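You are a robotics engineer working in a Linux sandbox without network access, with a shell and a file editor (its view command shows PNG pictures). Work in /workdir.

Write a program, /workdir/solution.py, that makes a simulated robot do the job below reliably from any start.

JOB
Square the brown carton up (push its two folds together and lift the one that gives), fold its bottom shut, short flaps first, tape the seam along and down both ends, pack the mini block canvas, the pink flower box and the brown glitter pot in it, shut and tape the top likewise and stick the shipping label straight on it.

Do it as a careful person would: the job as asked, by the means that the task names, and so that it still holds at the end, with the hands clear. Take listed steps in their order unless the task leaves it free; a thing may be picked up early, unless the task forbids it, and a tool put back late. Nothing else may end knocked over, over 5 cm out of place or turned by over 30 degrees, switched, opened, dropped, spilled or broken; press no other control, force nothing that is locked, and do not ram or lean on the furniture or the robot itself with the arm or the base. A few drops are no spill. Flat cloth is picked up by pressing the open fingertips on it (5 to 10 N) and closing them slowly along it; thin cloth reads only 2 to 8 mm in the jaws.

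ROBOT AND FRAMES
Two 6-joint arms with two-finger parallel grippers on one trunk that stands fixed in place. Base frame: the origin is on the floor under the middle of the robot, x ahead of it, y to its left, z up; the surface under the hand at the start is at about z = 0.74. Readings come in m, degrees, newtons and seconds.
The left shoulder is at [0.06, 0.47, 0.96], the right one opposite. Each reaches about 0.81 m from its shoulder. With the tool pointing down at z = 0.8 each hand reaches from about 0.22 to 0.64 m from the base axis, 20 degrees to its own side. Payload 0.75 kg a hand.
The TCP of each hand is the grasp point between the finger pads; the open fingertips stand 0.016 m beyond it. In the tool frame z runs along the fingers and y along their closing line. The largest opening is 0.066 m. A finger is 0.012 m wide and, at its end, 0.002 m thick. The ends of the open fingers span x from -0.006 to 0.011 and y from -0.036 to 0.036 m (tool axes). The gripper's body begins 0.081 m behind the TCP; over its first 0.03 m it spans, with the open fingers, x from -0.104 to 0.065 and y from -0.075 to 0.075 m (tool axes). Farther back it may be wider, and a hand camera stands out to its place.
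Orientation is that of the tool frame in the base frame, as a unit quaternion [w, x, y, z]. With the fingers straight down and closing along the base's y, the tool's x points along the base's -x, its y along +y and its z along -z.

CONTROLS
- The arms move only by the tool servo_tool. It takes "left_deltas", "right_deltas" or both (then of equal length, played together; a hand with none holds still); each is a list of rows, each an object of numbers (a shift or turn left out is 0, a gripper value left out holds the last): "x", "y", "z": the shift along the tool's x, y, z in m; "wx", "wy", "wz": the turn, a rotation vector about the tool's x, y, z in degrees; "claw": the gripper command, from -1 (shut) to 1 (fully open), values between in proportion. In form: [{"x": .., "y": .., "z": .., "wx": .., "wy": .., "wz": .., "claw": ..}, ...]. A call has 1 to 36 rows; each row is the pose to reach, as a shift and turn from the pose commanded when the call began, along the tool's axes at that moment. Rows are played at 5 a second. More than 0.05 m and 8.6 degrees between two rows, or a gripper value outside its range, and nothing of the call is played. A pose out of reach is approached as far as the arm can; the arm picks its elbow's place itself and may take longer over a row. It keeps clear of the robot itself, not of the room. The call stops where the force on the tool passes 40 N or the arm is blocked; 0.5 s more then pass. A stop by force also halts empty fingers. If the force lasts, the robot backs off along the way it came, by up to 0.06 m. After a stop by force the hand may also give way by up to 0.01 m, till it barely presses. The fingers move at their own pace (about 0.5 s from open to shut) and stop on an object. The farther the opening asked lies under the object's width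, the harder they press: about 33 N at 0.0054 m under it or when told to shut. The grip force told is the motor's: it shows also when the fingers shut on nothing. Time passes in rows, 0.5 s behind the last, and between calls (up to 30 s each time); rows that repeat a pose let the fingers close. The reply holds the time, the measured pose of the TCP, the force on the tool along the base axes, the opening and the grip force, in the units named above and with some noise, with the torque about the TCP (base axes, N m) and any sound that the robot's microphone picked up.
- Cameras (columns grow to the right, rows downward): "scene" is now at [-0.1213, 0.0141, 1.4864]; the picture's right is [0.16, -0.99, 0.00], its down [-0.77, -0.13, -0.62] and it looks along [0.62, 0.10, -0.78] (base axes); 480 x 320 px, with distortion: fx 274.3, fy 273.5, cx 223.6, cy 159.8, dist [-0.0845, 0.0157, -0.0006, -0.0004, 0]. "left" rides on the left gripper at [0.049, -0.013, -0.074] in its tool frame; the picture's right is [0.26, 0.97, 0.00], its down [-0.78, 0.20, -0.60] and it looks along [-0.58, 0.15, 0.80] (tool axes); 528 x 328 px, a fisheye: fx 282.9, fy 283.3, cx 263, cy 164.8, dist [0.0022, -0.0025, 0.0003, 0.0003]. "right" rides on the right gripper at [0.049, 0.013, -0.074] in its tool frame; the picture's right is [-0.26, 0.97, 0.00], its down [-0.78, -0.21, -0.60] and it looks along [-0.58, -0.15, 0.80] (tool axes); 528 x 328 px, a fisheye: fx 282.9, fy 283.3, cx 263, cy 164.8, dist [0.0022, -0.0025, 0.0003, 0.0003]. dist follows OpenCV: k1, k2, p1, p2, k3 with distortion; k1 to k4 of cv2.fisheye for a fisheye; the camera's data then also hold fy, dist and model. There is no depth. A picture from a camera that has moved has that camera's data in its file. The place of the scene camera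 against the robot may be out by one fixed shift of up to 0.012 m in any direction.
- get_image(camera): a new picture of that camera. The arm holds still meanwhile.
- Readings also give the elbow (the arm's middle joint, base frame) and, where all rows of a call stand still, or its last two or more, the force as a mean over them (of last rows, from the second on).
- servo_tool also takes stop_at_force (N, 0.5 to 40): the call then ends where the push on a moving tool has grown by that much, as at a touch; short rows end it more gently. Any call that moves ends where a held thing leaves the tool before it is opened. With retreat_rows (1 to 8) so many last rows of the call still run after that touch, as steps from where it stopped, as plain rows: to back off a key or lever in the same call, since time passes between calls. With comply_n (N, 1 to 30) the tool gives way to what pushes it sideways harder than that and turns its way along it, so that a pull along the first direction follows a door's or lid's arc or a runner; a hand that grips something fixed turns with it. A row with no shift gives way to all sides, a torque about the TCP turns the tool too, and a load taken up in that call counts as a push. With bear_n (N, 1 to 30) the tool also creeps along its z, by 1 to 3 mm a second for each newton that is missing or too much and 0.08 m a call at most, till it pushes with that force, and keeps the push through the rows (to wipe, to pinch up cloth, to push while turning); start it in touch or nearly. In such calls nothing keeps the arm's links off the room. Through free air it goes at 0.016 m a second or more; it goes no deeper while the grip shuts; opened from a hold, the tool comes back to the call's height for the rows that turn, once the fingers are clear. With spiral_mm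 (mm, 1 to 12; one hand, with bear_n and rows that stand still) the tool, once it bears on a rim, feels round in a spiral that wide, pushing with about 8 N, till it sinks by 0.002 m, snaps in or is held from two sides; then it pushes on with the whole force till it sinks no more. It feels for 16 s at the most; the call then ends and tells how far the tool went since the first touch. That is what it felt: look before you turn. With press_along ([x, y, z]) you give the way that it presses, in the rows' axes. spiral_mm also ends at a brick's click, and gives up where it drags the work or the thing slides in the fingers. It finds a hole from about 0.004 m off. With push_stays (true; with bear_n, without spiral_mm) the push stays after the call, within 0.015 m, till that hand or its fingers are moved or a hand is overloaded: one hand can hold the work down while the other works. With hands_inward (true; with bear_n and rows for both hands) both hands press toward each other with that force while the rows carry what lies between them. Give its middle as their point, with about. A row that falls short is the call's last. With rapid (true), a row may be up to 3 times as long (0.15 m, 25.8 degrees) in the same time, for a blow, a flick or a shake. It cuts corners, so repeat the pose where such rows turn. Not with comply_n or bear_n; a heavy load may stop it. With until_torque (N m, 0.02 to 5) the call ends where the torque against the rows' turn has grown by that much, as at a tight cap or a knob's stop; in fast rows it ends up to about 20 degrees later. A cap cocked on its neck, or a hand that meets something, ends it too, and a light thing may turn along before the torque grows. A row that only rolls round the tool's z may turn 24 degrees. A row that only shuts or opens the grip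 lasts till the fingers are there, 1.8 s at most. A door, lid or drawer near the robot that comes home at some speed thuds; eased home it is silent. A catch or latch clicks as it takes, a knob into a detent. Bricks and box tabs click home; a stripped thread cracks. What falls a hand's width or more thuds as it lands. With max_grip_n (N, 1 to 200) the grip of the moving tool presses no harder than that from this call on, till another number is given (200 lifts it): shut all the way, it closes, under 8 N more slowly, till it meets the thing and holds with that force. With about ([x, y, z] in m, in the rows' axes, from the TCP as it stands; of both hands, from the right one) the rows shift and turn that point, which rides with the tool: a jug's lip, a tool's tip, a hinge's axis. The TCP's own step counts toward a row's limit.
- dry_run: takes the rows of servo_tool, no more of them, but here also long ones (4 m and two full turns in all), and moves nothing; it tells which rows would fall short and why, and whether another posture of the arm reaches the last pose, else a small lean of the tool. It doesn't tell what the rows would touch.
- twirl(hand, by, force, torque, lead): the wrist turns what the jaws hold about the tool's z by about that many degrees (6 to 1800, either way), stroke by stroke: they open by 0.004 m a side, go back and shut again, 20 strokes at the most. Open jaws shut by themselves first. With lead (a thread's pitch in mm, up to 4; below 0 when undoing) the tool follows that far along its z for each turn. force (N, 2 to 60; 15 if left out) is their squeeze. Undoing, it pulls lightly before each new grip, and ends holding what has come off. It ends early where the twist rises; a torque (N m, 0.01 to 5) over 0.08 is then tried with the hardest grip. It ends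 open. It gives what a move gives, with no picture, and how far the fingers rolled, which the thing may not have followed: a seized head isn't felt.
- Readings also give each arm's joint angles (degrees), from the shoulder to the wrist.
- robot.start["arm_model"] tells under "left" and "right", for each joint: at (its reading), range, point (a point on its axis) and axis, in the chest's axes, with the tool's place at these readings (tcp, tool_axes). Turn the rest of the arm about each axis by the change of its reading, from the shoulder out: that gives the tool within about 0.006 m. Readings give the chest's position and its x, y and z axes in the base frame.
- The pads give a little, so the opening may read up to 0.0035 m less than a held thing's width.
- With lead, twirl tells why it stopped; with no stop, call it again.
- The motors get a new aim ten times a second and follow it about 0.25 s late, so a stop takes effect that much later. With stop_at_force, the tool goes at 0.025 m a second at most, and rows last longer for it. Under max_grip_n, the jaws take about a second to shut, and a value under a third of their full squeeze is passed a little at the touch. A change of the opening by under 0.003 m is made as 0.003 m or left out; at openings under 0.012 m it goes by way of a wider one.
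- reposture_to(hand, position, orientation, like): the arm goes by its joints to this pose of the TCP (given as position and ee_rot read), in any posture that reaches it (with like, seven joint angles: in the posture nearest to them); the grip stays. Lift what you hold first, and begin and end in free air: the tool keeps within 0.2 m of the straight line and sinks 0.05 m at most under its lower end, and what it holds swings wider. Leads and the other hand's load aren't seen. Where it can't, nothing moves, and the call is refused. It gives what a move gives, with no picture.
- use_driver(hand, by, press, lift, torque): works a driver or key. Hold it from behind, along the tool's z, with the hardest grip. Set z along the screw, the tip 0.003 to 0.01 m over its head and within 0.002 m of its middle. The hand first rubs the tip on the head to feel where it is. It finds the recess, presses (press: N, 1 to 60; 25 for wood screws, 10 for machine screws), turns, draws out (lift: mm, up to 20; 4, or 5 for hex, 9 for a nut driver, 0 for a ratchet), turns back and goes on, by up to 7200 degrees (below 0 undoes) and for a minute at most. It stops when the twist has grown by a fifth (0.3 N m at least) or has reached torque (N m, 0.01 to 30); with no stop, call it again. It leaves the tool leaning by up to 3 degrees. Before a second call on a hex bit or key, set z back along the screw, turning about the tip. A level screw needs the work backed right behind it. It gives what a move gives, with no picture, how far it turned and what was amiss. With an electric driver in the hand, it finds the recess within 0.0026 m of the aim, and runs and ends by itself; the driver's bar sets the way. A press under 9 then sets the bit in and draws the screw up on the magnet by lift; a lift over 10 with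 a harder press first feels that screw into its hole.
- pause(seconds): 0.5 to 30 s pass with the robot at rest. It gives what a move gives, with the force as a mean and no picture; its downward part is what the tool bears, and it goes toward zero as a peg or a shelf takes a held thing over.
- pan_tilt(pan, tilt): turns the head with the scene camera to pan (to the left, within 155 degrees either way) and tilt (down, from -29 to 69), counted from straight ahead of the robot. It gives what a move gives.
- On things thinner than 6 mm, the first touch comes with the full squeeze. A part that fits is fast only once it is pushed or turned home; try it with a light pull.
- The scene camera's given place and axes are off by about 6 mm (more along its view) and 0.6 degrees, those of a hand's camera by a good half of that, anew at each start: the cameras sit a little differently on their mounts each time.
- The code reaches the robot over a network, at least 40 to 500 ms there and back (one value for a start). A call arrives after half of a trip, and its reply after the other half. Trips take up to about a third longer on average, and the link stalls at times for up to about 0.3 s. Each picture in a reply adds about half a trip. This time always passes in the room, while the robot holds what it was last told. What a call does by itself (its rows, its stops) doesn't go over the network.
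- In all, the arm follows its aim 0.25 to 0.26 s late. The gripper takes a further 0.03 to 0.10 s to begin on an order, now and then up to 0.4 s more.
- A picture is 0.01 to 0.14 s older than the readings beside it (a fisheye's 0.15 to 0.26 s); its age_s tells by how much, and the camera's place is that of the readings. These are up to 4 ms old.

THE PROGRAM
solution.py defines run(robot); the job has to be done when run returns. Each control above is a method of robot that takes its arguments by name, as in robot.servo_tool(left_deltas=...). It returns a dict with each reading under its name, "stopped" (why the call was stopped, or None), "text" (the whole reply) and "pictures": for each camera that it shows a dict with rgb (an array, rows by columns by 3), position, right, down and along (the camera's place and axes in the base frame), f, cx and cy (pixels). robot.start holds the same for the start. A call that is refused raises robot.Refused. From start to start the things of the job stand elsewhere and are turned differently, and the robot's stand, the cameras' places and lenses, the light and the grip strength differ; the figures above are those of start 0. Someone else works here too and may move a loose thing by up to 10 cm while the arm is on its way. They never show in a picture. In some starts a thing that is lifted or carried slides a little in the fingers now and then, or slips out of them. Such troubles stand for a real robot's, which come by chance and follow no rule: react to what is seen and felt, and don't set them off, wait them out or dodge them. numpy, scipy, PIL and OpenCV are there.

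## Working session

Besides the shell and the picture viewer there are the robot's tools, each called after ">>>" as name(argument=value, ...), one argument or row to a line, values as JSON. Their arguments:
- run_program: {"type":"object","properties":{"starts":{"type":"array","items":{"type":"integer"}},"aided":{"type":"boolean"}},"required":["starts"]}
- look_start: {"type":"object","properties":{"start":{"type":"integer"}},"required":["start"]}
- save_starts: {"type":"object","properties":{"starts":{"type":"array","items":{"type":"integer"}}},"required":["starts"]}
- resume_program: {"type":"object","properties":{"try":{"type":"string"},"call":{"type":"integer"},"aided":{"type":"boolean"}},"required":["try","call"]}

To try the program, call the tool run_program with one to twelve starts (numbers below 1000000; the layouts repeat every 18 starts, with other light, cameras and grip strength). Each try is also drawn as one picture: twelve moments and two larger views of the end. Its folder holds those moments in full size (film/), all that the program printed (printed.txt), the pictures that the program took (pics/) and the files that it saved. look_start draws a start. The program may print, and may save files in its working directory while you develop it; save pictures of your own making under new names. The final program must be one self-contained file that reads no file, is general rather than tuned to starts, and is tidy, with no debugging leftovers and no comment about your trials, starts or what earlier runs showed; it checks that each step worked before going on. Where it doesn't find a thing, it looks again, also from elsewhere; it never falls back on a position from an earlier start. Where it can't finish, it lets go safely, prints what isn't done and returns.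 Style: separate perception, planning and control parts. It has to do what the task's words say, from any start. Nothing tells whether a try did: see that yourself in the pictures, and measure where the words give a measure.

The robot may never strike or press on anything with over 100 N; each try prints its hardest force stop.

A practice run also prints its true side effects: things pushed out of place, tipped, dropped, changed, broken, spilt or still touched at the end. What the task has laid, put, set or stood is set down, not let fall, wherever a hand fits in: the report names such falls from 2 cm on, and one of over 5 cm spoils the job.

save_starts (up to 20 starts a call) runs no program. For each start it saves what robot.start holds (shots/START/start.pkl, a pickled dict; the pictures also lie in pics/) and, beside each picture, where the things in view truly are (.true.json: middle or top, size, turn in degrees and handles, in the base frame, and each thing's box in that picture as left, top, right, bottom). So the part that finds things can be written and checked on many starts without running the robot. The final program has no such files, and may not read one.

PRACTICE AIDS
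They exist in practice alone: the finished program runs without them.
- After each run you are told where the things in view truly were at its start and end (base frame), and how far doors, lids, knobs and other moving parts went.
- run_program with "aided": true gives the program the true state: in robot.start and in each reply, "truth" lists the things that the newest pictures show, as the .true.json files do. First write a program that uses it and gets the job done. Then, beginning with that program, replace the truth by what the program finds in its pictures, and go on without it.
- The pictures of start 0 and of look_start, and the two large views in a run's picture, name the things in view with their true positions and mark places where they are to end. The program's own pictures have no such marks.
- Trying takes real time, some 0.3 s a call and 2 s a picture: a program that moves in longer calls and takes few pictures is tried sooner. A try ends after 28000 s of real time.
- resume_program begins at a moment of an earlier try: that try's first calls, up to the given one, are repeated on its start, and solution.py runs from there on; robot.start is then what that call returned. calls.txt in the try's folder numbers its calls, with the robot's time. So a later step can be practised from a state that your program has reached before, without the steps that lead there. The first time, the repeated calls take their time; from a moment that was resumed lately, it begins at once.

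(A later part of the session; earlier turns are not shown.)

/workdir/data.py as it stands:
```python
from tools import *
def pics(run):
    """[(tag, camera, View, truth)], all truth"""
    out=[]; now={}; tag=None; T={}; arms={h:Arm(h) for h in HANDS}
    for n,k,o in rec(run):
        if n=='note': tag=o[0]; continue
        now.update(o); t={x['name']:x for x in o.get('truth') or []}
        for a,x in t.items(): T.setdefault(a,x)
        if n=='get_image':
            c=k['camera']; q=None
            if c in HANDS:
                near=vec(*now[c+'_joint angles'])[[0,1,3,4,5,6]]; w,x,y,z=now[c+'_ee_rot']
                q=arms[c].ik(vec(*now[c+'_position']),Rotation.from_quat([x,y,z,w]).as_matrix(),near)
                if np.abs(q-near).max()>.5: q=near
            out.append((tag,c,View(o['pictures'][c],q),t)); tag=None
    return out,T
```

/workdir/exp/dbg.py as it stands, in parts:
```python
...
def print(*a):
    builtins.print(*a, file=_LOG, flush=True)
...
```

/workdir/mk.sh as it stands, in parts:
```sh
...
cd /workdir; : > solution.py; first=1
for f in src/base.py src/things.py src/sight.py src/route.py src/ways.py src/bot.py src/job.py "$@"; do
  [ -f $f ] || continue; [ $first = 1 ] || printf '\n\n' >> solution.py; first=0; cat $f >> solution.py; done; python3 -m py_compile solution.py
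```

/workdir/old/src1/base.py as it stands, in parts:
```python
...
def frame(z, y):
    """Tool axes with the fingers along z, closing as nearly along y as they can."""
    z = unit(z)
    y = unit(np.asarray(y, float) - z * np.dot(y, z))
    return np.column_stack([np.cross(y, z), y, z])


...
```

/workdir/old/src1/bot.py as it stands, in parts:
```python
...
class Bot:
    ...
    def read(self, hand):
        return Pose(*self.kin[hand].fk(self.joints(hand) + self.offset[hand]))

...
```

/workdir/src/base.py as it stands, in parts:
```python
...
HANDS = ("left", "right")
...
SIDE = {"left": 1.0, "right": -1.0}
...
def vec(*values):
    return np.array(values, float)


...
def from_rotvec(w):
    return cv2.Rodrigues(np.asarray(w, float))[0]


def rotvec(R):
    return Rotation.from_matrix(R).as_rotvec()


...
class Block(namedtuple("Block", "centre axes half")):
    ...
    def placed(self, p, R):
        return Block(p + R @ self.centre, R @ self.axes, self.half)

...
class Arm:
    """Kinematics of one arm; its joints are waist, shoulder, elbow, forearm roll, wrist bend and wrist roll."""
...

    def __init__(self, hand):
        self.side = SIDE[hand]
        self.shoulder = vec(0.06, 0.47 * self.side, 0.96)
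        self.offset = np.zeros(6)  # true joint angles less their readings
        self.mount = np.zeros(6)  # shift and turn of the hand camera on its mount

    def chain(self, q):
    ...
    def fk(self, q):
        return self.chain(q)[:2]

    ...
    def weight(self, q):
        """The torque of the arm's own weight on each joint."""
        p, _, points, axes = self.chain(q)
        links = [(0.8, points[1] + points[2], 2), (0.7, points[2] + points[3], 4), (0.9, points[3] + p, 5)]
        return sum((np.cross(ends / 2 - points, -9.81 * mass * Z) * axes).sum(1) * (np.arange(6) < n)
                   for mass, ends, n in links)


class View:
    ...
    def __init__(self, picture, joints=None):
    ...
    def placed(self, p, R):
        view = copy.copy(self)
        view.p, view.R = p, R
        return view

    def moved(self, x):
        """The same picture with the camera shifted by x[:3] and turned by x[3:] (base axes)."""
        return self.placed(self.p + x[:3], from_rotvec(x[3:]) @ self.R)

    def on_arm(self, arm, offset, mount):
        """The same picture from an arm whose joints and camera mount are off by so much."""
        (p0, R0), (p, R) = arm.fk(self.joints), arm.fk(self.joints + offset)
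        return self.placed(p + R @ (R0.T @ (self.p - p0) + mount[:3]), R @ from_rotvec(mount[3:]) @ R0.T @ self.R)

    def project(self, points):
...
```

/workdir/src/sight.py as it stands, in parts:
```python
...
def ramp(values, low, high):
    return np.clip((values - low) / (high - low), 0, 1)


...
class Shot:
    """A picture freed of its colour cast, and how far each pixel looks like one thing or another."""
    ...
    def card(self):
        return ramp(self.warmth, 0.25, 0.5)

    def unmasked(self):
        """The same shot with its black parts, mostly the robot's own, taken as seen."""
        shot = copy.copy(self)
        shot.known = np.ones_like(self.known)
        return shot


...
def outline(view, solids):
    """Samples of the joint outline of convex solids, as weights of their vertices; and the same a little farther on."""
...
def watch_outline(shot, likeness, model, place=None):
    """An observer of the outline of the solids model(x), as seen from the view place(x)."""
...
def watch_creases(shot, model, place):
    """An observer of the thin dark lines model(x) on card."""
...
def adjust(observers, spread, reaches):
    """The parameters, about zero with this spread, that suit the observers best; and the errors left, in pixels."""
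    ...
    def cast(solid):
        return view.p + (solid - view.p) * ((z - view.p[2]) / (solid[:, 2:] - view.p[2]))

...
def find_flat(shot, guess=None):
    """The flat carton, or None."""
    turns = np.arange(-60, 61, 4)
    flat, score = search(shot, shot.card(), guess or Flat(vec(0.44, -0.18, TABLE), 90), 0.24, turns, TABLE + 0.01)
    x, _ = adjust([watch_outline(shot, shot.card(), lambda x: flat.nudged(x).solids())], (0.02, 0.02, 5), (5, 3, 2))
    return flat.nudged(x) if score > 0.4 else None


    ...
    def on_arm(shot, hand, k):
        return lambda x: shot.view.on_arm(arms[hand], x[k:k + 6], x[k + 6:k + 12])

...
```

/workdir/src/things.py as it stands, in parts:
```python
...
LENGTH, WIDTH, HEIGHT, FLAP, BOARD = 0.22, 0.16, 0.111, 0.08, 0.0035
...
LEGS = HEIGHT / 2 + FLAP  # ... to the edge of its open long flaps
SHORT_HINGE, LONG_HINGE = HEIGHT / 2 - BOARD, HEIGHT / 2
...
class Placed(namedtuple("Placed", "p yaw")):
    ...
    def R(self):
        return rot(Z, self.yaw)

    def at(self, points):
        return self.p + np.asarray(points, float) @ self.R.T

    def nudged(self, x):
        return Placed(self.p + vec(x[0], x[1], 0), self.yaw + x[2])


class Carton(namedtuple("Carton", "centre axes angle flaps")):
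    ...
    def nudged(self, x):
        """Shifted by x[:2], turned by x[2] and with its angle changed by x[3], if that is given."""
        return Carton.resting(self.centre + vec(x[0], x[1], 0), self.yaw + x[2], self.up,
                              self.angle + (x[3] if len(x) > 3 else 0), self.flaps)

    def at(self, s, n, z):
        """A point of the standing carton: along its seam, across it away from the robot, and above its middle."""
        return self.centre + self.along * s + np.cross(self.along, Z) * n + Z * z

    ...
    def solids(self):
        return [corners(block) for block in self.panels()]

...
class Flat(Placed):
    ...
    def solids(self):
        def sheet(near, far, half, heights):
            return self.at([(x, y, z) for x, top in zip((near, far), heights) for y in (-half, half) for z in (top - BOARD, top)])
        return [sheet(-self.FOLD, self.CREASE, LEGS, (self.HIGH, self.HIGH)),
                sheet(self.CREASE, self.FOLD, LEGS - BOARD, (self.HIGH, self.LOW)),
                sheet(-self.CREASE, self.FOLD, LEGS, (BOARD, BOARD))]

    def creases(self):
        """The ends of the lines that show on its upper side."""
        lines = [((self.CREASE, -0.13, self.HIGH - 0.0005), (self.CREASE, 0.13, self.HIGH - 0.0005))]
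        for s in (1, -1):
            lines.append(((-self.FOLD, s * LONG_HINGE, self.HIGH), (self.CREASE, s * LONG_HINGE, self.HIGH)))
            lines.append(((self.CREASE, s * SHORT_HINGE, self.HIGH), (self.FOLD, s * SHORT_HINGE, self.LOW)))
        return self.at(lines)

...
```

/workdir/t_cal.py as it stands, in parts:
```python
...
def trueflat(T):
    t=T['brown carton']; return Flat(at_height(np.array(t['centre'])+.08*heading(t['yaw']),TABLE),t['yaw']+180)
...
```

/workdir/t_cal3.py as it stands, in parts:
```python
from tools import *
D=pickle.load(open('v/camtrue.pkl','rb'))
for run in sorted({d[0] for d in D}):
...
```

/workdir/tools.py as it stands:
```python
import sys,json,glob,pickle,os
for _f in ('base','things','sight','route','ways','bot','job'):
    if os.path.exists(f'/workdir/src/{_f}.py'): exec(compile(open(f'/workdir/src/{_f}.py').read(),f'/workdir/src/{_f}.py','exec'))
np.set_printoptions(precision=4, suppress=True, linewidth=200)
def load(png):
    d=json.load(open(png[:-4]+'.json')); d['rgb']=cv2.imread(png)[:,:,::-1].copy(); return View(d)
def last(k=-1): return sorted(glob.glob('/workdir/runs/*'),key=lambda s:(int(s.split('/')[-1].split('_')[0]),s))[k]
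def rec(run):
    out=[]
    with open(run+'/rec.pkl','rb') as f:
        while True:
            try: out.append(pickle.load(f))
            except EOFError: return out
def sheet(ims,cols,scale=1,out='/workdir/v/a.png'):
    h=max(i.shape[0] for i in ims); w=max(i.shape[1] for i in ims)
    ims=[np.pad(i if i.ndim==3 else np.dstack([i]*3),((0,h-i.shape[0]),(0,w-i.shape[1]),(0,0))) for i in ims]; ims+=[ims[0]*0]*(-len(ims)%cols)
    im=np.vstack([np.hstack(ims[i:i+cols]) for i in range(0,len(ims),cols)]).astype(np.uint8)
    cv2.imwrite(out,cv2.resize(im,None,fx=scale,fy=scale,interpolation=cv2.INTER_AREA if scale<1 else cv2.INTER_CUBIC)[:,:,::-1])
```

```bash
cd /workdir; cat t_fing.py; cat tt.py; python3 tt.py | head -60
```

```text
from data import *
def fingers(y):
    x1,x0,a,b,w=y
    f=np.array([(x1,.033,.016),(x0,.033,.016),(x1,.035,.016),(x0,.035,.016),(x1+a,.0356,-.012),(x0-b,.0356,-.012),(x1+a,.0475+w,-.012),(x0-b,.0475,-.012)])
    return [f,f*(1,-1,1)]
obs=[]; y0=vec(.008,-.002,.007,.010,0); k=5; S=[]
for s in range(9):
    P,T=pics(f'runs/071_start{s}')
    for h in HANDS:
        V=[v for t,c,v,_ in P if c==h and t=='calib']; v=copy.copy(V[0]); v.rgb=np.sort([u.rgb for u in V],axis=0)[-2]
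        sg=SIDE[h]; R=np.array([[.257*sg,-.775,-.577],[.9664,.208*sg,.151*sg],[.003*sg,-.597,.8025]]); u,_,vt=np.linalg.svd(R); v=v.placed(vec(.049,-.013*sg,-.074),u@vt)
        sh=Shot(v,np.ones(3)).unmasked(); S.append(sh)
        obs.append(watch_outline(sh,ramp(-sh.light,-4.6,-4.2),lambda x:fingers(y0+x[:5]),lambda x,v=v,k=k:v.moved(x[k:k+6]))); k+=6
x,e=adjust(obs,[.003]*5+([.002]*3+[.004]*3)*18,(20,14,8,4,3,3))
print(y0+x[:5],np.median(e),len(e)); M=x[5:].reshape(-1,6)*vec(1e3,1e3,1e3,57,57,57); print(M.round(1)[:8],M.mean(0),M.std(0))
for s in (0,3):
  P,T=pics(f'runs/071_start{s}')
  for t,c,v,_ in P[1:5]:
    p,R=Arm(c).fk(v.joints); print((R.T@(v.p-p)*1000).round(1),end='')
from tools import *
def truths(s):
    T={}
    for f in glob.glob(f'/workdir/shots/{s}/pics/*.true.json'):
        for t in json.load(open(f))['things']: T[t['name']]=t
    if 'brown carton' not in T:
        t=T['brown carton inside']; T['brown carton']=dict(centre=list((np.array(t['top'])+.05*heading(t['yaw']+90)).round(3)),yaw=t['yaw'])
    return T
if __name__=='__main__':
  for s in range(18):
    T=truths(s); o=f'{s:2d}'
    for n in ('brown carton','mini block canvas','pink flower box','brown glitter pot','shipping label','red tape gun','carton leaflet'):
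        t=T.get(n); o+='|'+(f"{t['centre'][0]:.2f},{t['centre'][1]:5.2f},{t['yaw']:4.0f}" if t else ' '*15)
    print(o)
 0|0.42,-0.12, -86|0.33, 0.07, -72|0.36, 0.20,-141|0.50, 0.04, -92|0.49, 0.18, -94|               |0.73,-0.13, -94
 1|0.41,-0.12, -94|0.30, 0.07,-100|0.33, 0.21, 162|0.41, 0.09, -62|0.56, 0.09, -69|               |0.67,-0.21, -90
 2|0.44,-0.07, -91|0.44, 0.18, -56|0.43, 0.28,  92|0.54, 0.12, 159|0.55, 0.26, -94|               |0.71,-0.06, -95
 3|0.39,-0.14, -90|0.30, 0.05, -87|0.32, 0.22, 178|0.40, 0.11,  -8|0.49, 0.12, -90|               |               
 4|0.48,-0.19, -90|0.37,-0.01,-172|0.50, 0.17,  -3|0.45,-0.04,  13|0.59, 0.07, -90|0.51,-0.61,  10|               
 5|0.39,-0.13, -96|0.34, 0.05,  -9|0.37, 0.18, 142|0.50, 0.03, 166|0.58, 0.18, -83|               |0.69,-0.12, -90
 6|0.38,-0.00, -90|0.35, 0.18, 127|0.32, 0.30,-160|0.57, 0.07,  75|0.58, 0.22, -87|0.47,-0.40,   4|               
 7|0.43,-0.12, -97|0.52, 0.05,-101|0.45, 0.19,  22|0.36, 0.07,-139|0.58, 0.17, -79|               |0.72,-0.14, -82
 8|0.40,-0.13, -56|0.38, 0.07, 105|0.37, 0.20, 122|0.49, 0.06, -24|0.59, 0.14, -64|               |               
 9|0.43,-0.09, -90|0.35, 0.10, -87|0.41, 0.21,-159|0.52, 0.07, 143|0.55, 0.17, -90|               |               
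10|0.43,-0.09, -90|0.34, 0.13, -97|0.39, 0.25,  86|0.45, 0.15, 126|0.55, 0.17, -90|               |               
11|0.39,-0.14, -90|0.36, 0.15, -93|0.27, 0.18,   6|0.40, 0.07,-119|0.49, 0.12, -90|               |0.71,-0.22, -90
12|0.54,-0.20,-101|0.37,-0.05, 175|0.46, 0.13, -13|0.52,-0.00, -61|0.63, 0.06, -76|0.52,-0.55,  24|               
13|0.39,-0.14, -90|0.30, 0.05, -87|0.39, 0.14,  79|0.41, 0.03, -90|0.49, 0.12, -90|               |0.71,-0.22, -90
14|0.44,-0.10,-109|0.34, 0.12, -80|0.48, 0.23,  53|0.45, 0.13, 141|0.60, 0.18,-107|0.47,-0.49,  17|0.77,-0.19, -90
15|0.42,-0.12, -74|0.35, 0.06, -97|0.33, 0.18,-151|0.45, 0.07,  72|0.53, 0.18, -79|               |0.73,-0.19, -87
16|0.36,-0.18, -79|0.36, 0.06, 124|0.33, 0.20, 126|0.48, 0.00,  33|0.56, 0.13, -73|0.42,-0.52,  24|               
17|0.43,-0.09, -90|0.45, 0.18, 164|0.35, 0.20, -94|0.32, 0.11,   0|0.55, 0.17, -90|               |               
```

```bash
cd /workdir; python3 - <<'E'
from data import *
ims=[]
for r in ('9','12','16'):
    P,T=pics('runs/072_start'+r)
    ims+=[v.rgb for t,k,v,_ in P if t not in('calib','first')]
    print([t for t,k,v,_ in P if t not in('calib','first')])
sheet(ims,4,.75)
E
```

```text
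['gun high', 'gun low', 'mini block canvas', 'pink flower box', 'brown glitter pot', 'label', 'last']
['gun high', 'gun low', 'mini block canvas', 'pink flower box', 'brown glitter pot', 'label', 'last']
['gun high', 'gun low', 'mini block canvas', 'pink flower box', 'brown glitter pot', 'label', 'last']
```

View /workdir/v/a.png

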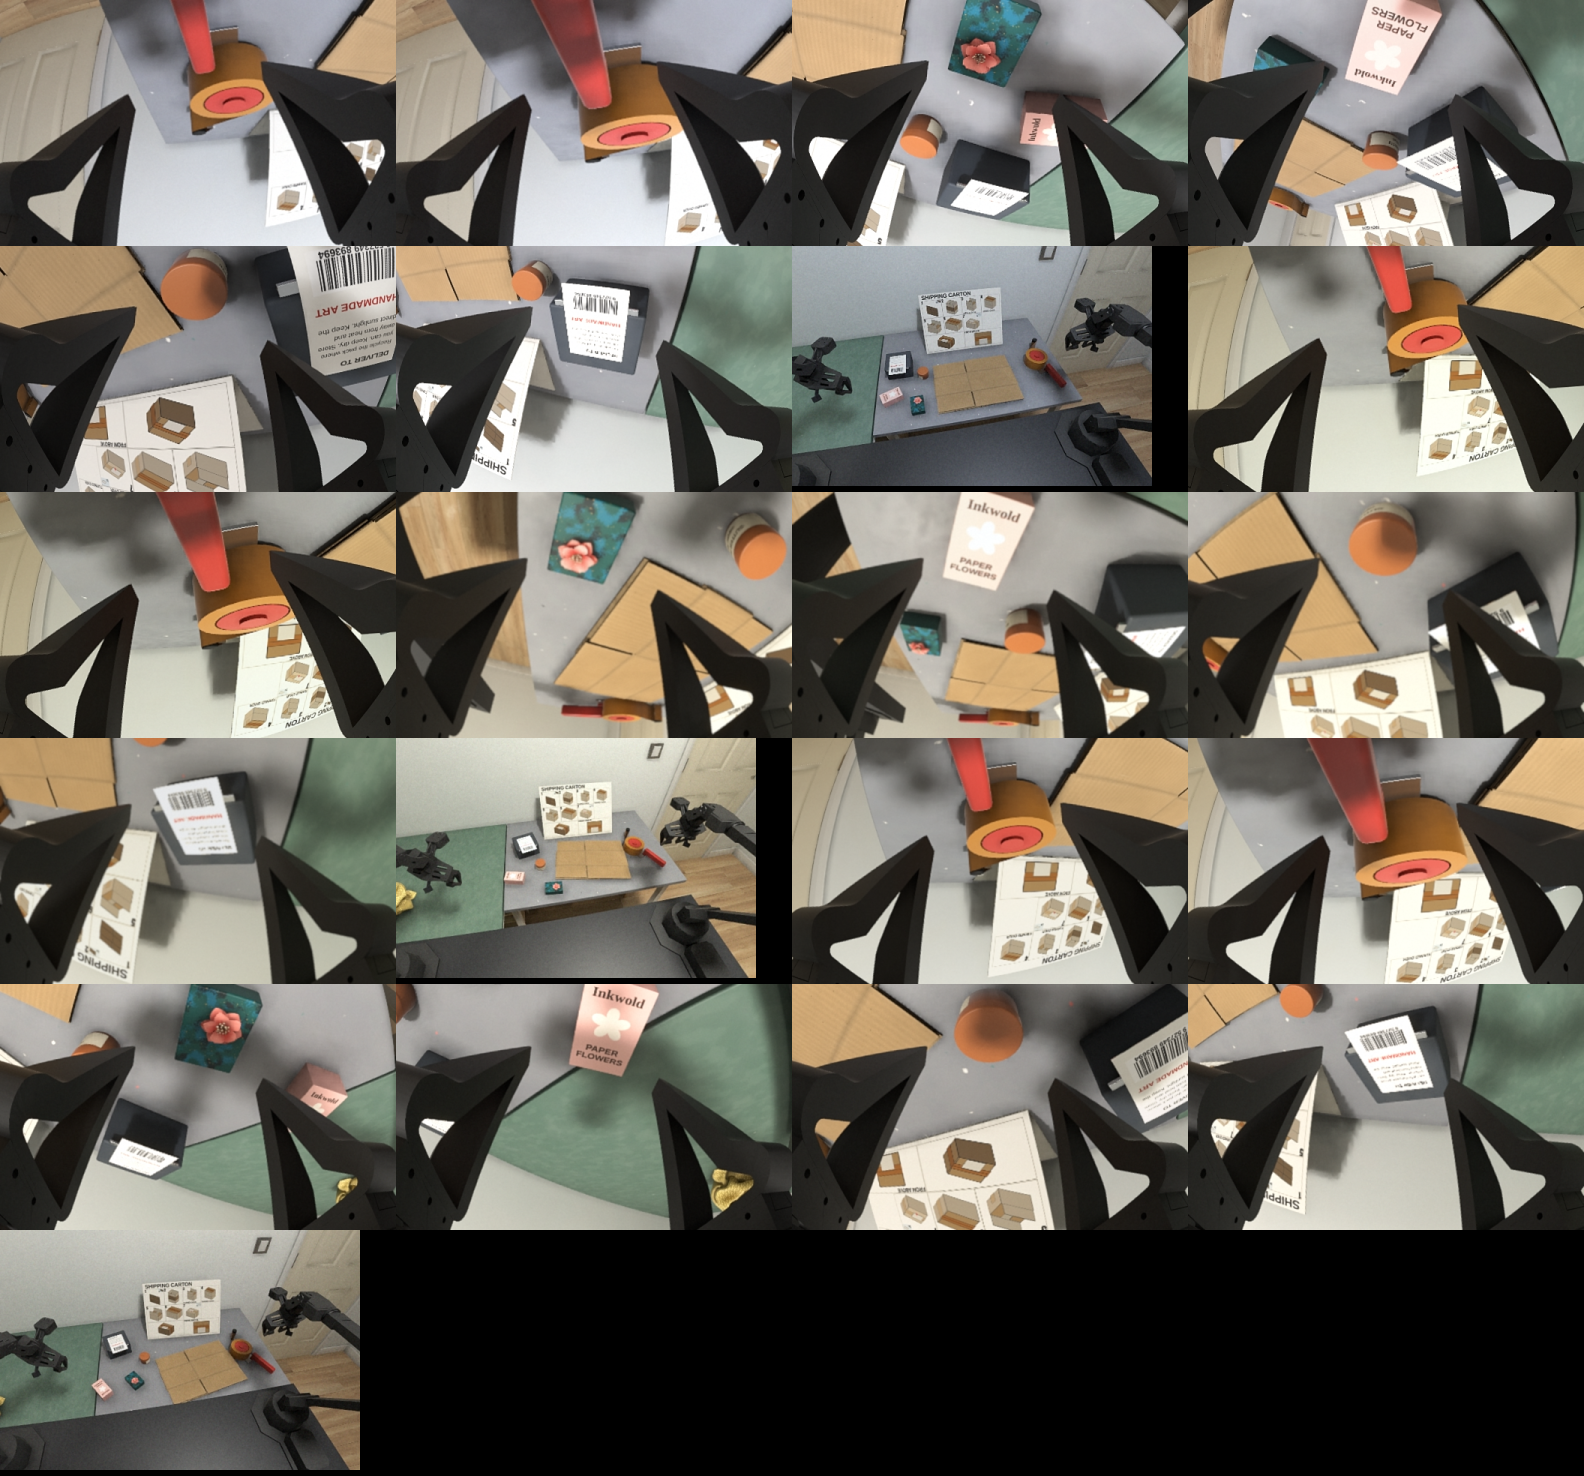

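```bash
cd /workdir; cat > t_cal4.py <<'E'
from tools import *
D=pickle.load(open('v/camtrue.pkl','rb'))
keys=sorted({(d[0],d[1]) for d in D}); arms={h:Arm(h) for h in HANDS}
W=[arms[d[1]].weight(d[2].joints) for d in D]
print(np.abs(W).mean(0),np.std(W,0))
def fit(ssag,sback,smount,sbase):
    def f(x):
        g=x[:15]; out=[]
        for (run,h,v,w,c),wt in zip(D,W):
            y=x[15+15*keys.index((run,h)):][:15]
            u=v.on_arm(arms[h],y[:6]+g[:6]*wt+g[6:12]*np.tanh(wt/.02),np.r_[(y[6:9]+g[12:15]*(1,SIDE[h],1))/1000,np.radians(y[9:12])]); R=w.R@u.R.T
            out.append(np.r_[(w.p+R@(c-u.p-y[12:]/1000)-c)*1000,np.degrees(rotvec(R))*3])
        return np.r_[np.ravel(out),g[:6]/ssag,g[6:12]/sback,g[12:]/smount,np.ravel(x[15:].reshape(-1,15)/np.r_[[4]*6,[2]*3,[.35]*3,[sbase]*3])]
    r=least_squares(f,np.zeros(15+15*len(keys)),max_nfev=8); e=r.fun[:6*len(D)].reshape(-1,6)
    print(f"cost {r.cost:4.0f} rms {np.sqrt((e[:,:3]**2).mean(0)).round(2)} {(np.sqrt((e[:,3:]**2).mean(0))/3).round(2)} sag{r.x[:6].round(2)} back{r.x[6:12].round(2)} m{r.x[12:15].round(1)}")
    if sbase>1: print(r.x[15:].reshape(-1,15).round(1))
e=1e-3
fit(e,e,e,e); fit(e,e,9,e); fit(3,e,9,e); fit(e,3,9,e); fit(3,3,9,e); fit(3,3,9,5)
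E
python3 t_cal4.py
```

```text
[0.     6.4161 3.4608 0.3013 0.2359 0.    ] [0.     1.761  0.5094 0.322  0.2887 0.    ]
cost  328 rms [0.96 1.65 1.45] [0.42 0.48 0.27] sag[ 0.  0.  0.  0. -0. -0.] back[ 0. -0.  0.  0. -0.  0.] m[-0.  0. -0.]
cost  311 rms [0.96 1.66 1.44] [0.43 0.47 0.27] sag[ 0.  0.  0.  0. -0. -0.] back[-0.  0.  0. -0. -0.  0.] m[-1.6  1.1 -4.7]
cost  305 rms [0.96 1.64 1.38] [0.43 0.47 0.27] sag[ 0.    0.04  0.02  0.05 -0.    0.  ] back[ 0. -0.  0. -0. -0. -0.] m[-1.7  1.2 -4.4]
cost  310 rms [0.96 1.64 1.45] [0.43 0.46 0.27] sag[ 0.  0.  0.  0.  0. -0.] back[ 0.    0.03  0.28 -0.02 -0.04 -0.  ] m[-1.5  1.  -4.9]
cost  302 rms [0.95 1.63 1.39] [0.43 0.47 0.27] sag[ 0.    0.04  0.01  0.19  0.17 -0.  ] back[ 0.   -0.28  0.36 -0.05 -0.07  0.  ] m[-1.8  1.2 -4.3]
cost  214 rms [0.71 1.42 1.29] [0.3  0.39 0.17] sag[ 0.    0.03  0.02  0.21  0.19 -0.  ] back[ 0.   -0.19  0.33 -0.03 -0.05 -0.  ] m[-1.7  1.  -3.6]
[[-0.4 -0.2  0.9  1.5 -0.7  0.6  3.4  0.  -3.   0.1  0.1 -0.   6.3  2.6  6.5]
 [ 0.1  0.6 -0.8  0.3 -1.1 -1.2 -2.5 -1.5  0.8  0.  -0.1  0.  -3.2 -1.9  0. ]
 [ 1.5 -0.7  0.3 -3.8 -1.9  2.4  0.3 -0.8  1.2 -0.1 -0.  -0.  -1.6  0.6 -3.9]
 [ 0.8 -0.   0.5 -2.7  0.1 -4.3 -0.1 -1.9  1.8 -0.   0.1  0.   6.3  1.2  1.7]
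 [ 0.1 -0.4 -0.   2.5 -0.5  1.8 -0.2 -1.6 -0.4  0.3 -0.2  0.   8.3  6.4  0.9]
 [ 0.6  0.3 -0.3 -1.1 -1.4 -2.3 -1.1  1.  -0.5 -0.2 -0.  -0.  -2.  -1.7  0.2]]
```

```bash
cd /workdir; python3 - <<'E'
from t_cal import *
D=pickle.load(open('v/camtrue.pkl','rb')); ims=[]
for i in (42,46,55,58):
    run,h,v,w,c=D[i]; P,T=pics(run); tf=trueflat(T)
    im=cv2.resize(v.rgb,None,fx=2,fy=2,interpolation=cv2.INTER_CUBIC); mix,_=outline(w,tf.solids())
    for a in w.project(mix@np.vstack(tf.solids())): cv2.circle(im,(int(round(a[0]*2+.5)),int(round(a[1]*2+.5))),1,(0,0,255),-1)
    ims.append(im[:520,130:930])
sheet(ims,2)
E
```

```text
(no output)
```

View /workdir/v/a.png

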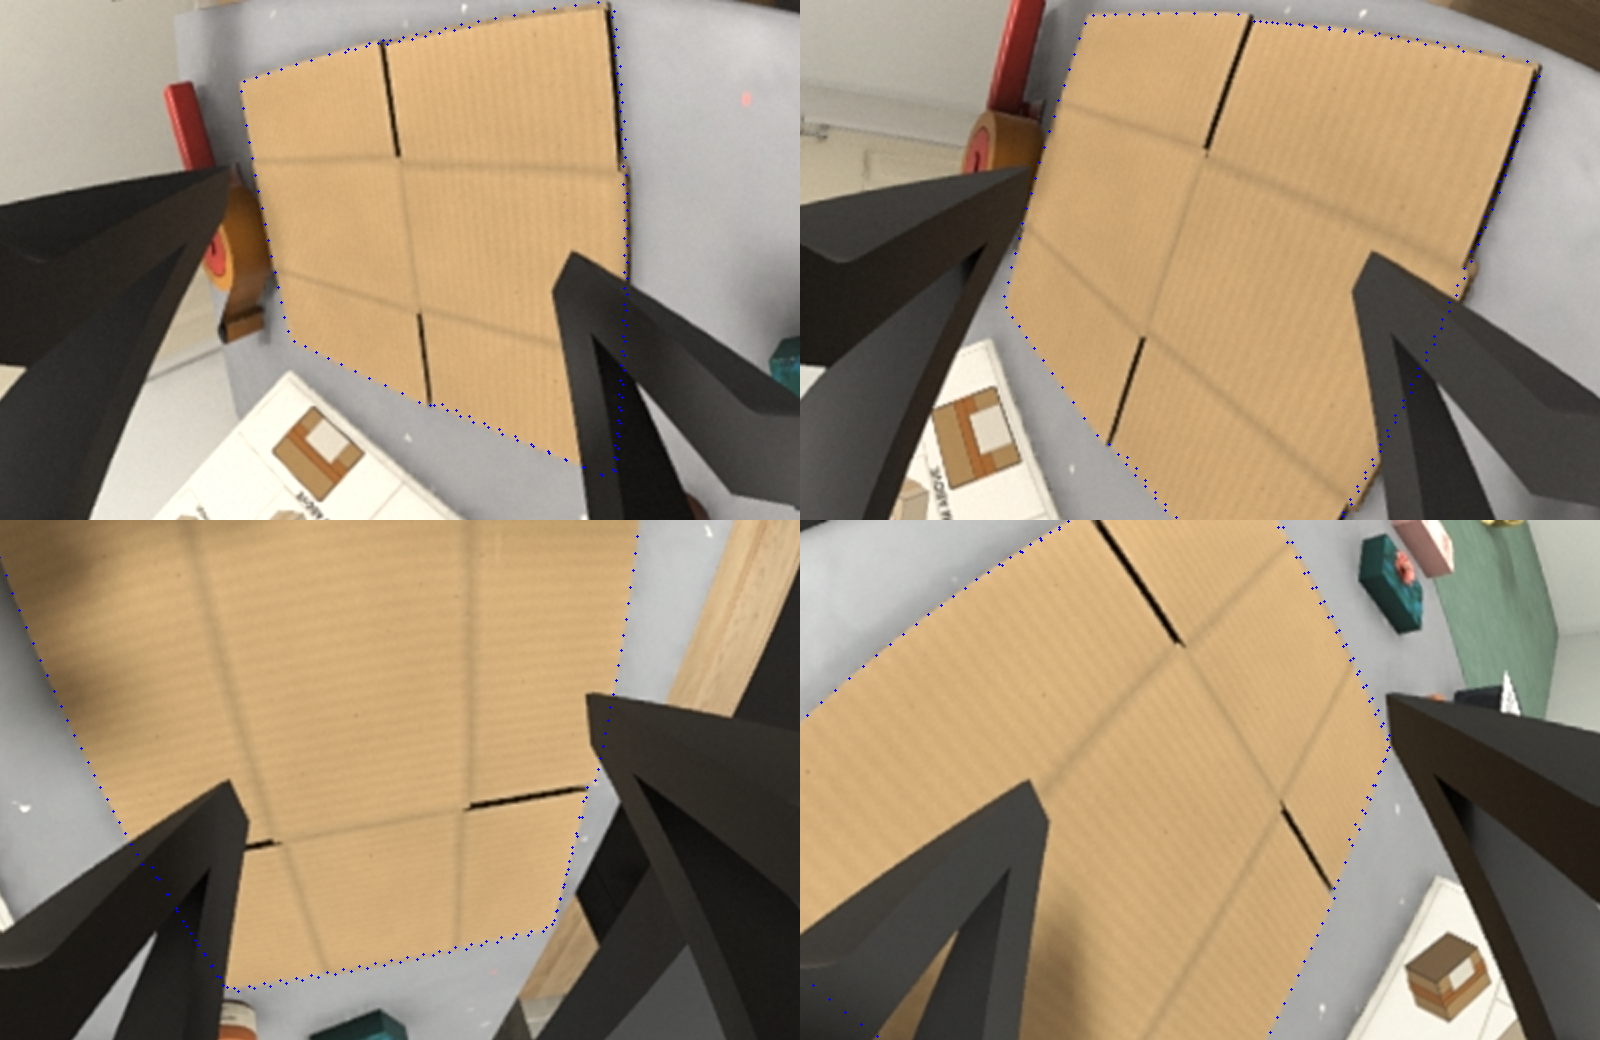

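```bash
cd /workdir; python3 - <<'E'
import re
s=open('src/base.py').read()
s=s.replace('''    def __init__(self, hand):
        self.side = SIDE[hand]
        self.shoulder = vec(0.06, 0.47 * self.side, 0.96)
        self.offset = np.zeros(6)  # true joint angles less their readings
        self.mount = np.zeros(6)  # shift and turn of the hand camera on its mount
''','''    def __init__(self, hand, error=np.zeros(15)):
        """error: true joint angles less their readings, the shoulder's shift, and the camera's shift and turn."""
        self.hand, self.side = hand, SIDE[hand]
        self.shoulder = vec(0.06, 0.47 * self.side, 0.96) + error[6:9]
        self.offset, self.mount = error[:6], error[9:]
''')
s=s.replace('''    def on_arm(self, arm, offset, mount):
        """The same picture from an arm whose joints and camera mount are off by so much."""
        (p0, R0), (p, R) = arm.fk(self.joints), arm.fk(self.joints + offset)
        return self.placed(p + R @ (R0.T @ (self.p - p0) + mount[:3]), R @ from_rotvec(mount[3:]) @ R0.T @ self.R)
''','''    def in_hand(self, arm):
        """The same picture from a hand camera, placed in the tool's frame."""
        p, R = Arm(arm.hand).fk(self.joints)
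        return self.placed(R.T @ (self.p - p), R.T @ self.R).moved(arm.mount)

    def on_arm(self, arm):
        """The same picture from a hand camera, placed where the arm truly holds it."""
        view, (p, R) = self.in_hand(arm), arm.fk(self.joints + arm.offset)
        return self.placed(p + R @ view.p, R @ view.R)
''')
open('src/base.py','w').write(s)
E
cat > t_cal5.py <<'E'
from data import *
from t_cal import trueflat
import time
def fingers(y):
    x1,x0,a,b,w=y
    f=np.array([(x1,.033,.016),(x0,.033,.016),(x1,.035,.016),(x0,.035,.016),(x1+a,.0356,-.012),(x0-b,.0356,-.012),(x1+a,.0475+w,-.012),(x0-b,.0475,-.012)])
    return [f,f*(1,-1,1)]
y0=vec(.0087,-.0012,.006,.010,-.002)
def solids(fl,g):
    FOLD,CR,HIGH,LOW=.19,.03,.0126+g[0],.0068+g[1]; L=LEGS+g[2]
    def sheet(near,far,half,heights): return fl.at([(x,y,z) for x,top in zip((near,far),heights) for y in(-half,half) for z in(top-BOARD,top)])
    return [sheet(-FOLD-g[3],CR,L,(HIGH,HIGH)),sheet(-FOLD-g[4],CR,LONG_HINGE,(HIGH,HIGH)),sheet(CR,FOLD+g[5],L-BOARD+g[7],(HIGH,LOW)),sheet(CR,FOLD+g[6],SHORT_HINGE,(HIGH,LOW)),sheet(-CR,FOLD+g[5],L,(BOARD,BOARD))]
for run in sys.argv[1:]:
    P,T=pics(run); t0=time.time(); cast=pickle.load(open(run+'/cal.pkl','rb'))[5]; tf=trueflat(T)
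    scene=Shot(P[0][2],cast['scene']); flat=find_flat(scene)
    def watch(shot,place): return [watch_outline(shot,shot.card(),lambda x:solids(flat.nudged(x),x[39:47]),place),watch_creases(shot,lambda x:flat.nudged(x).creases(),place)]
    obs=watch(scene,lambda x:scene.view.moved(x[3:9])); spread=[.02,.02,2]+[.008]*3+[.012]*3
    for h in HANDS:
        k=len(spread); V=[v for t,c,v,_ in P if c==h and t=='calib']
        for v in V: obs+=watch(Shot(v,cast[h]),lambda x,v=v,k=k,h=h:v.on_arm(Arm(h,x[k:k+15])))
        v=copy.copy(V[0]); v.rgb=np.sort([u.rgb for u in V],axis=0)[-2]; sh=Shot(v,np.ones(3)).unmasked()
        obs+=[watch_outline(sh,ramp(-sh.light,-4.6,-4.2),lambda x:fingers(y0+x[47:]),lambda x,v=v,k=k,h=h:v.in_hand(Arm(h,x[k:k+15])))]*3
        spread+=[1.5,1.5,1.5,4,4,4]+[.004]*3+[.003]*3+[.006]*3
    spread+=[.001,.001]+[.003]*6+[.0005]*5
    x,e=adjust(obs,spread,(45,36,28,20,14,9,6,4,3,3,2,2)); fl=flat.nudged(x)
    print(run[-2:],((fl.p-tf.p)[:2]*1000).round(1),round(fl.yaw-tf.yaw,1),len(e),np.median(e).round(2),(e<1).mean().round(2),'g',(x[39:47]*1000).round(1),'f',(x[47:]*1000).round(1),round(time.time()-t0))
    for k in (9,24): print('   ',x[k:k+6].round(1),(x[k+6:k+12]*1000).round(1),np.degrees(x[k+12:k+15]).round(2))
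E
python3 t_cal5.py runs/072_start*
```

```text
12 [2.5 2.7] 0.3 4010 0.29 0.88 g [ 0.7  0.5  0.5 -2.6  0.6 -3.1  0.1 -0.1] f [-0.3 -0.1  0.  -0.1  0.1] 7
    [-1.  -0.3  1.1  1.5 -0.6 -0.1] [ 0.7 -0.2  2.3  1.1  0.3 -3. ] [-0.24 -0.04 -0.29]
    [ 0.2  0.1 -0.3  0.3 -1.2 -1.4] [-2.3 -0.2 -1.6 -4.1 -3.2  0.6] [ 0.04 -0.32 -0.03]
16 [ 0.5 -2.9] -0.4 4058 0.29 0.86 g [-0.3  1.1  1.  -2.   0.5 -2.7  0.9 -0.1] f [-0.2 -0.1  0.  -0.1 -0. ] 7
    [ 1.6  0.3 -0.  -3.9 -1.7  1.8] [ 0.1 -2.5  0.2 -0.1 -0.6 -5.7] [-0.2  -0.1  -0.24]
    [-0.1  0.4  0.6 -2.7  0.3 -5. ] [ 3.2  1.9  3.2 -0.5 -2.3 -1.3] [ 0.2  -0.09  0.17]
t9 [ 1.3 -0.7] 0.3 4223 0.3 0.85 g [ 0.2  0.2  1.  -2.8  0.6 -2.7 -0.  -0.2] f [-0.3 -0.2  0.1 -0.1 -0. ] 7
    [-0.7 -0.4  0.3  2.3 -0.5  1.2] [ 1.4  0.8 -0.1 -1.8 -0.9 -3.7] [ 0.27 -0.2  -0.21]
    [ 0.6 -0.1  0.1 -1.1 -1.3 -2.9] [-1.1 -2.5 -0.6 -2.7  0.4 -2.4] [-0.14 -0.15  0.23]
```

```bash
cd /workdir; grep -n "square(\|turn1(\|flip(\|shorts(\|longs(\|pinch(\|press(\|relay(\|stow(\|tape(" exp/e[123]*.py | cut -c1-260 | tail -22; grep -n "def tip\|def frame\|def claw_for" -A4 old/src1/base.py; cat exp/e24.py | head -30
```

```text
exp/e26.py:49:    press(b)
exp/e26.py:51:    tape(b)
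exp/e27.py:1:def tape(b):
exp/e27.py:43:    pinch(b)
exp/e27.py:44:    longs(b)
exp/e27.py:45:    press(b)
exp/e27.py:47:    tape(b)
exp/e28.py:1:def tape(b):
exp/e28.py:47:    takegun(b); tape(b)
exp/e29.py:1:def tape(b):
exp/e29.py:44:    square(b,vec(.41,.02,0),-Y,vec(.40,-.075,0),-Y)
exp/e29.py:45:    turn1(b,vec(.39,-.20,0),heading(113))
exp/e29.py:46:    shorts(b,125,(.5,))
exp/e29.py:47:    pinch(b)
exp/e29.py:48:    longs(b)
exp/e29.py:49:    press(b)
exp/e29.py:51:    tape(b)
exp/e30.py:4:    flip(b,vec(.39,-.20,0),heading(112))
exp/e32.py:7:        relay(b,name,vec(.335,.015,0),15)
exp/e32.py:8:        stow(b,name,tilt,base); park(b,'right')
exp/e33.py:5:    press(b,TOP=.856)
exp/e33.py:6:    tape(b,1)
45:def frame(z, y):
46-    """Tool axes with the fingers along z, closing as nearly along y as they can."""
47-    z = unit(z)
48-    y = unit(np.asarray(y, float) - z * np.dot(y, z))
49-    return np.column_stack([np.cross(y, z), y, z])
--
71:def claw_for(gap):
72-    return gap / 0.033 - 1
73-
74-
75-def bearing(v):
def run(robot):
    b=mkbot(robot); robot=b.robot; holdgun(b)
    c,M=truebox(b); a=level(M); TOP=.9345; o=vec(c[0],c[1],TOP); gz=np.cross(Z,a); F=gunframe(b); f=-gz
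    bias=np.zeros(3)
    P=lambda s,z,t,Fa=0,Fz=0: rollpose(F,o+a*s+Z*z+bias,a,t,gz,a*Fa+Z*Fz)
    def where():
        cc,Gt=F; Q=b.read('right'); r=Q.p+Q.R@(cc+Gt@ROLLER)-o; G=Q.R@Gt
        return vec(r@a,r@gz,r[2]),math.degrees(math.atan2(-G[2,0],-G[:,0]@a))
    def go(tag,*w,step=.006,look=True):
        nonlocal F
        b.move(right=[P(*x) for x in w],step=step,turn=4,hold=2); h=b.heard; st(b,tag,['right'])
        if look: F=gunframe(b)
        r,t=where(); print('      roller',np.round(r*1000),round(t,1),'cmd',np.round(w[-1],3)); return h
    go('front',(-.15,-.045,88),step=.015)
    go('touch',(-.1255,-.045,88),(-.1255,-.045,88,6))
    T=80
    go('up',(-.1255,-.02,88,6,2),(-.1255,-.005,88,5,3),(-.1255,.022,80,0,3),(-.10,.022,T,1),(-.097,.012,T,1,-7),(-.05,.012,T,2,-7)); truebox(b)
    L=lambda s,n,z,F=0,hd=80: tip(o+a*s+f*n+Z*z,tool(hd+180,58),(.0065,0,.014),-1,-Z*F)
    b.move(left=shifted(b.aim('left'),Z*.03),step=.01); truebox(b)
    b.move(left=[L(.065,.062,.03,0,72)]); b.move(left=[L(.065,.062,0,0,72),L(.065,.062,0,6,72)],step=.008,hold=2); st(b,'held'); truebox(b)
    r0,_=where()
    go('lift',(r0[0],.02,T,0,0),(r0[0]+.005,.06,T,0,2),look=False)
    for R,ph in [(.07,70),(.08,55),(.088,45),(.096,38),(.104,32),(.112,27),(.12,22),(.128,17),(.136,13),(.144,9),(.152,5),(.16,2)]:
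        c,s=math.cos(math.radians(ph)),math.sin(math.radians(ph))
        h=go('span',(r0[0]+R*c,.012+R*s,T,2*c,2*s),look=False); r,t=where()
        print('      rel',round(t-math.degrees(math.atan2(r[2]-.012,r[0]-r0[0])),1))
        if 'snap' in h: break
        if ph in(45,22,9): truebox(b)
    truebox(b); b.look('left')
    b.move(right=[P(.05,.1,83),P(-.2,.1,65)]); truebox(b); b.look('left')
```

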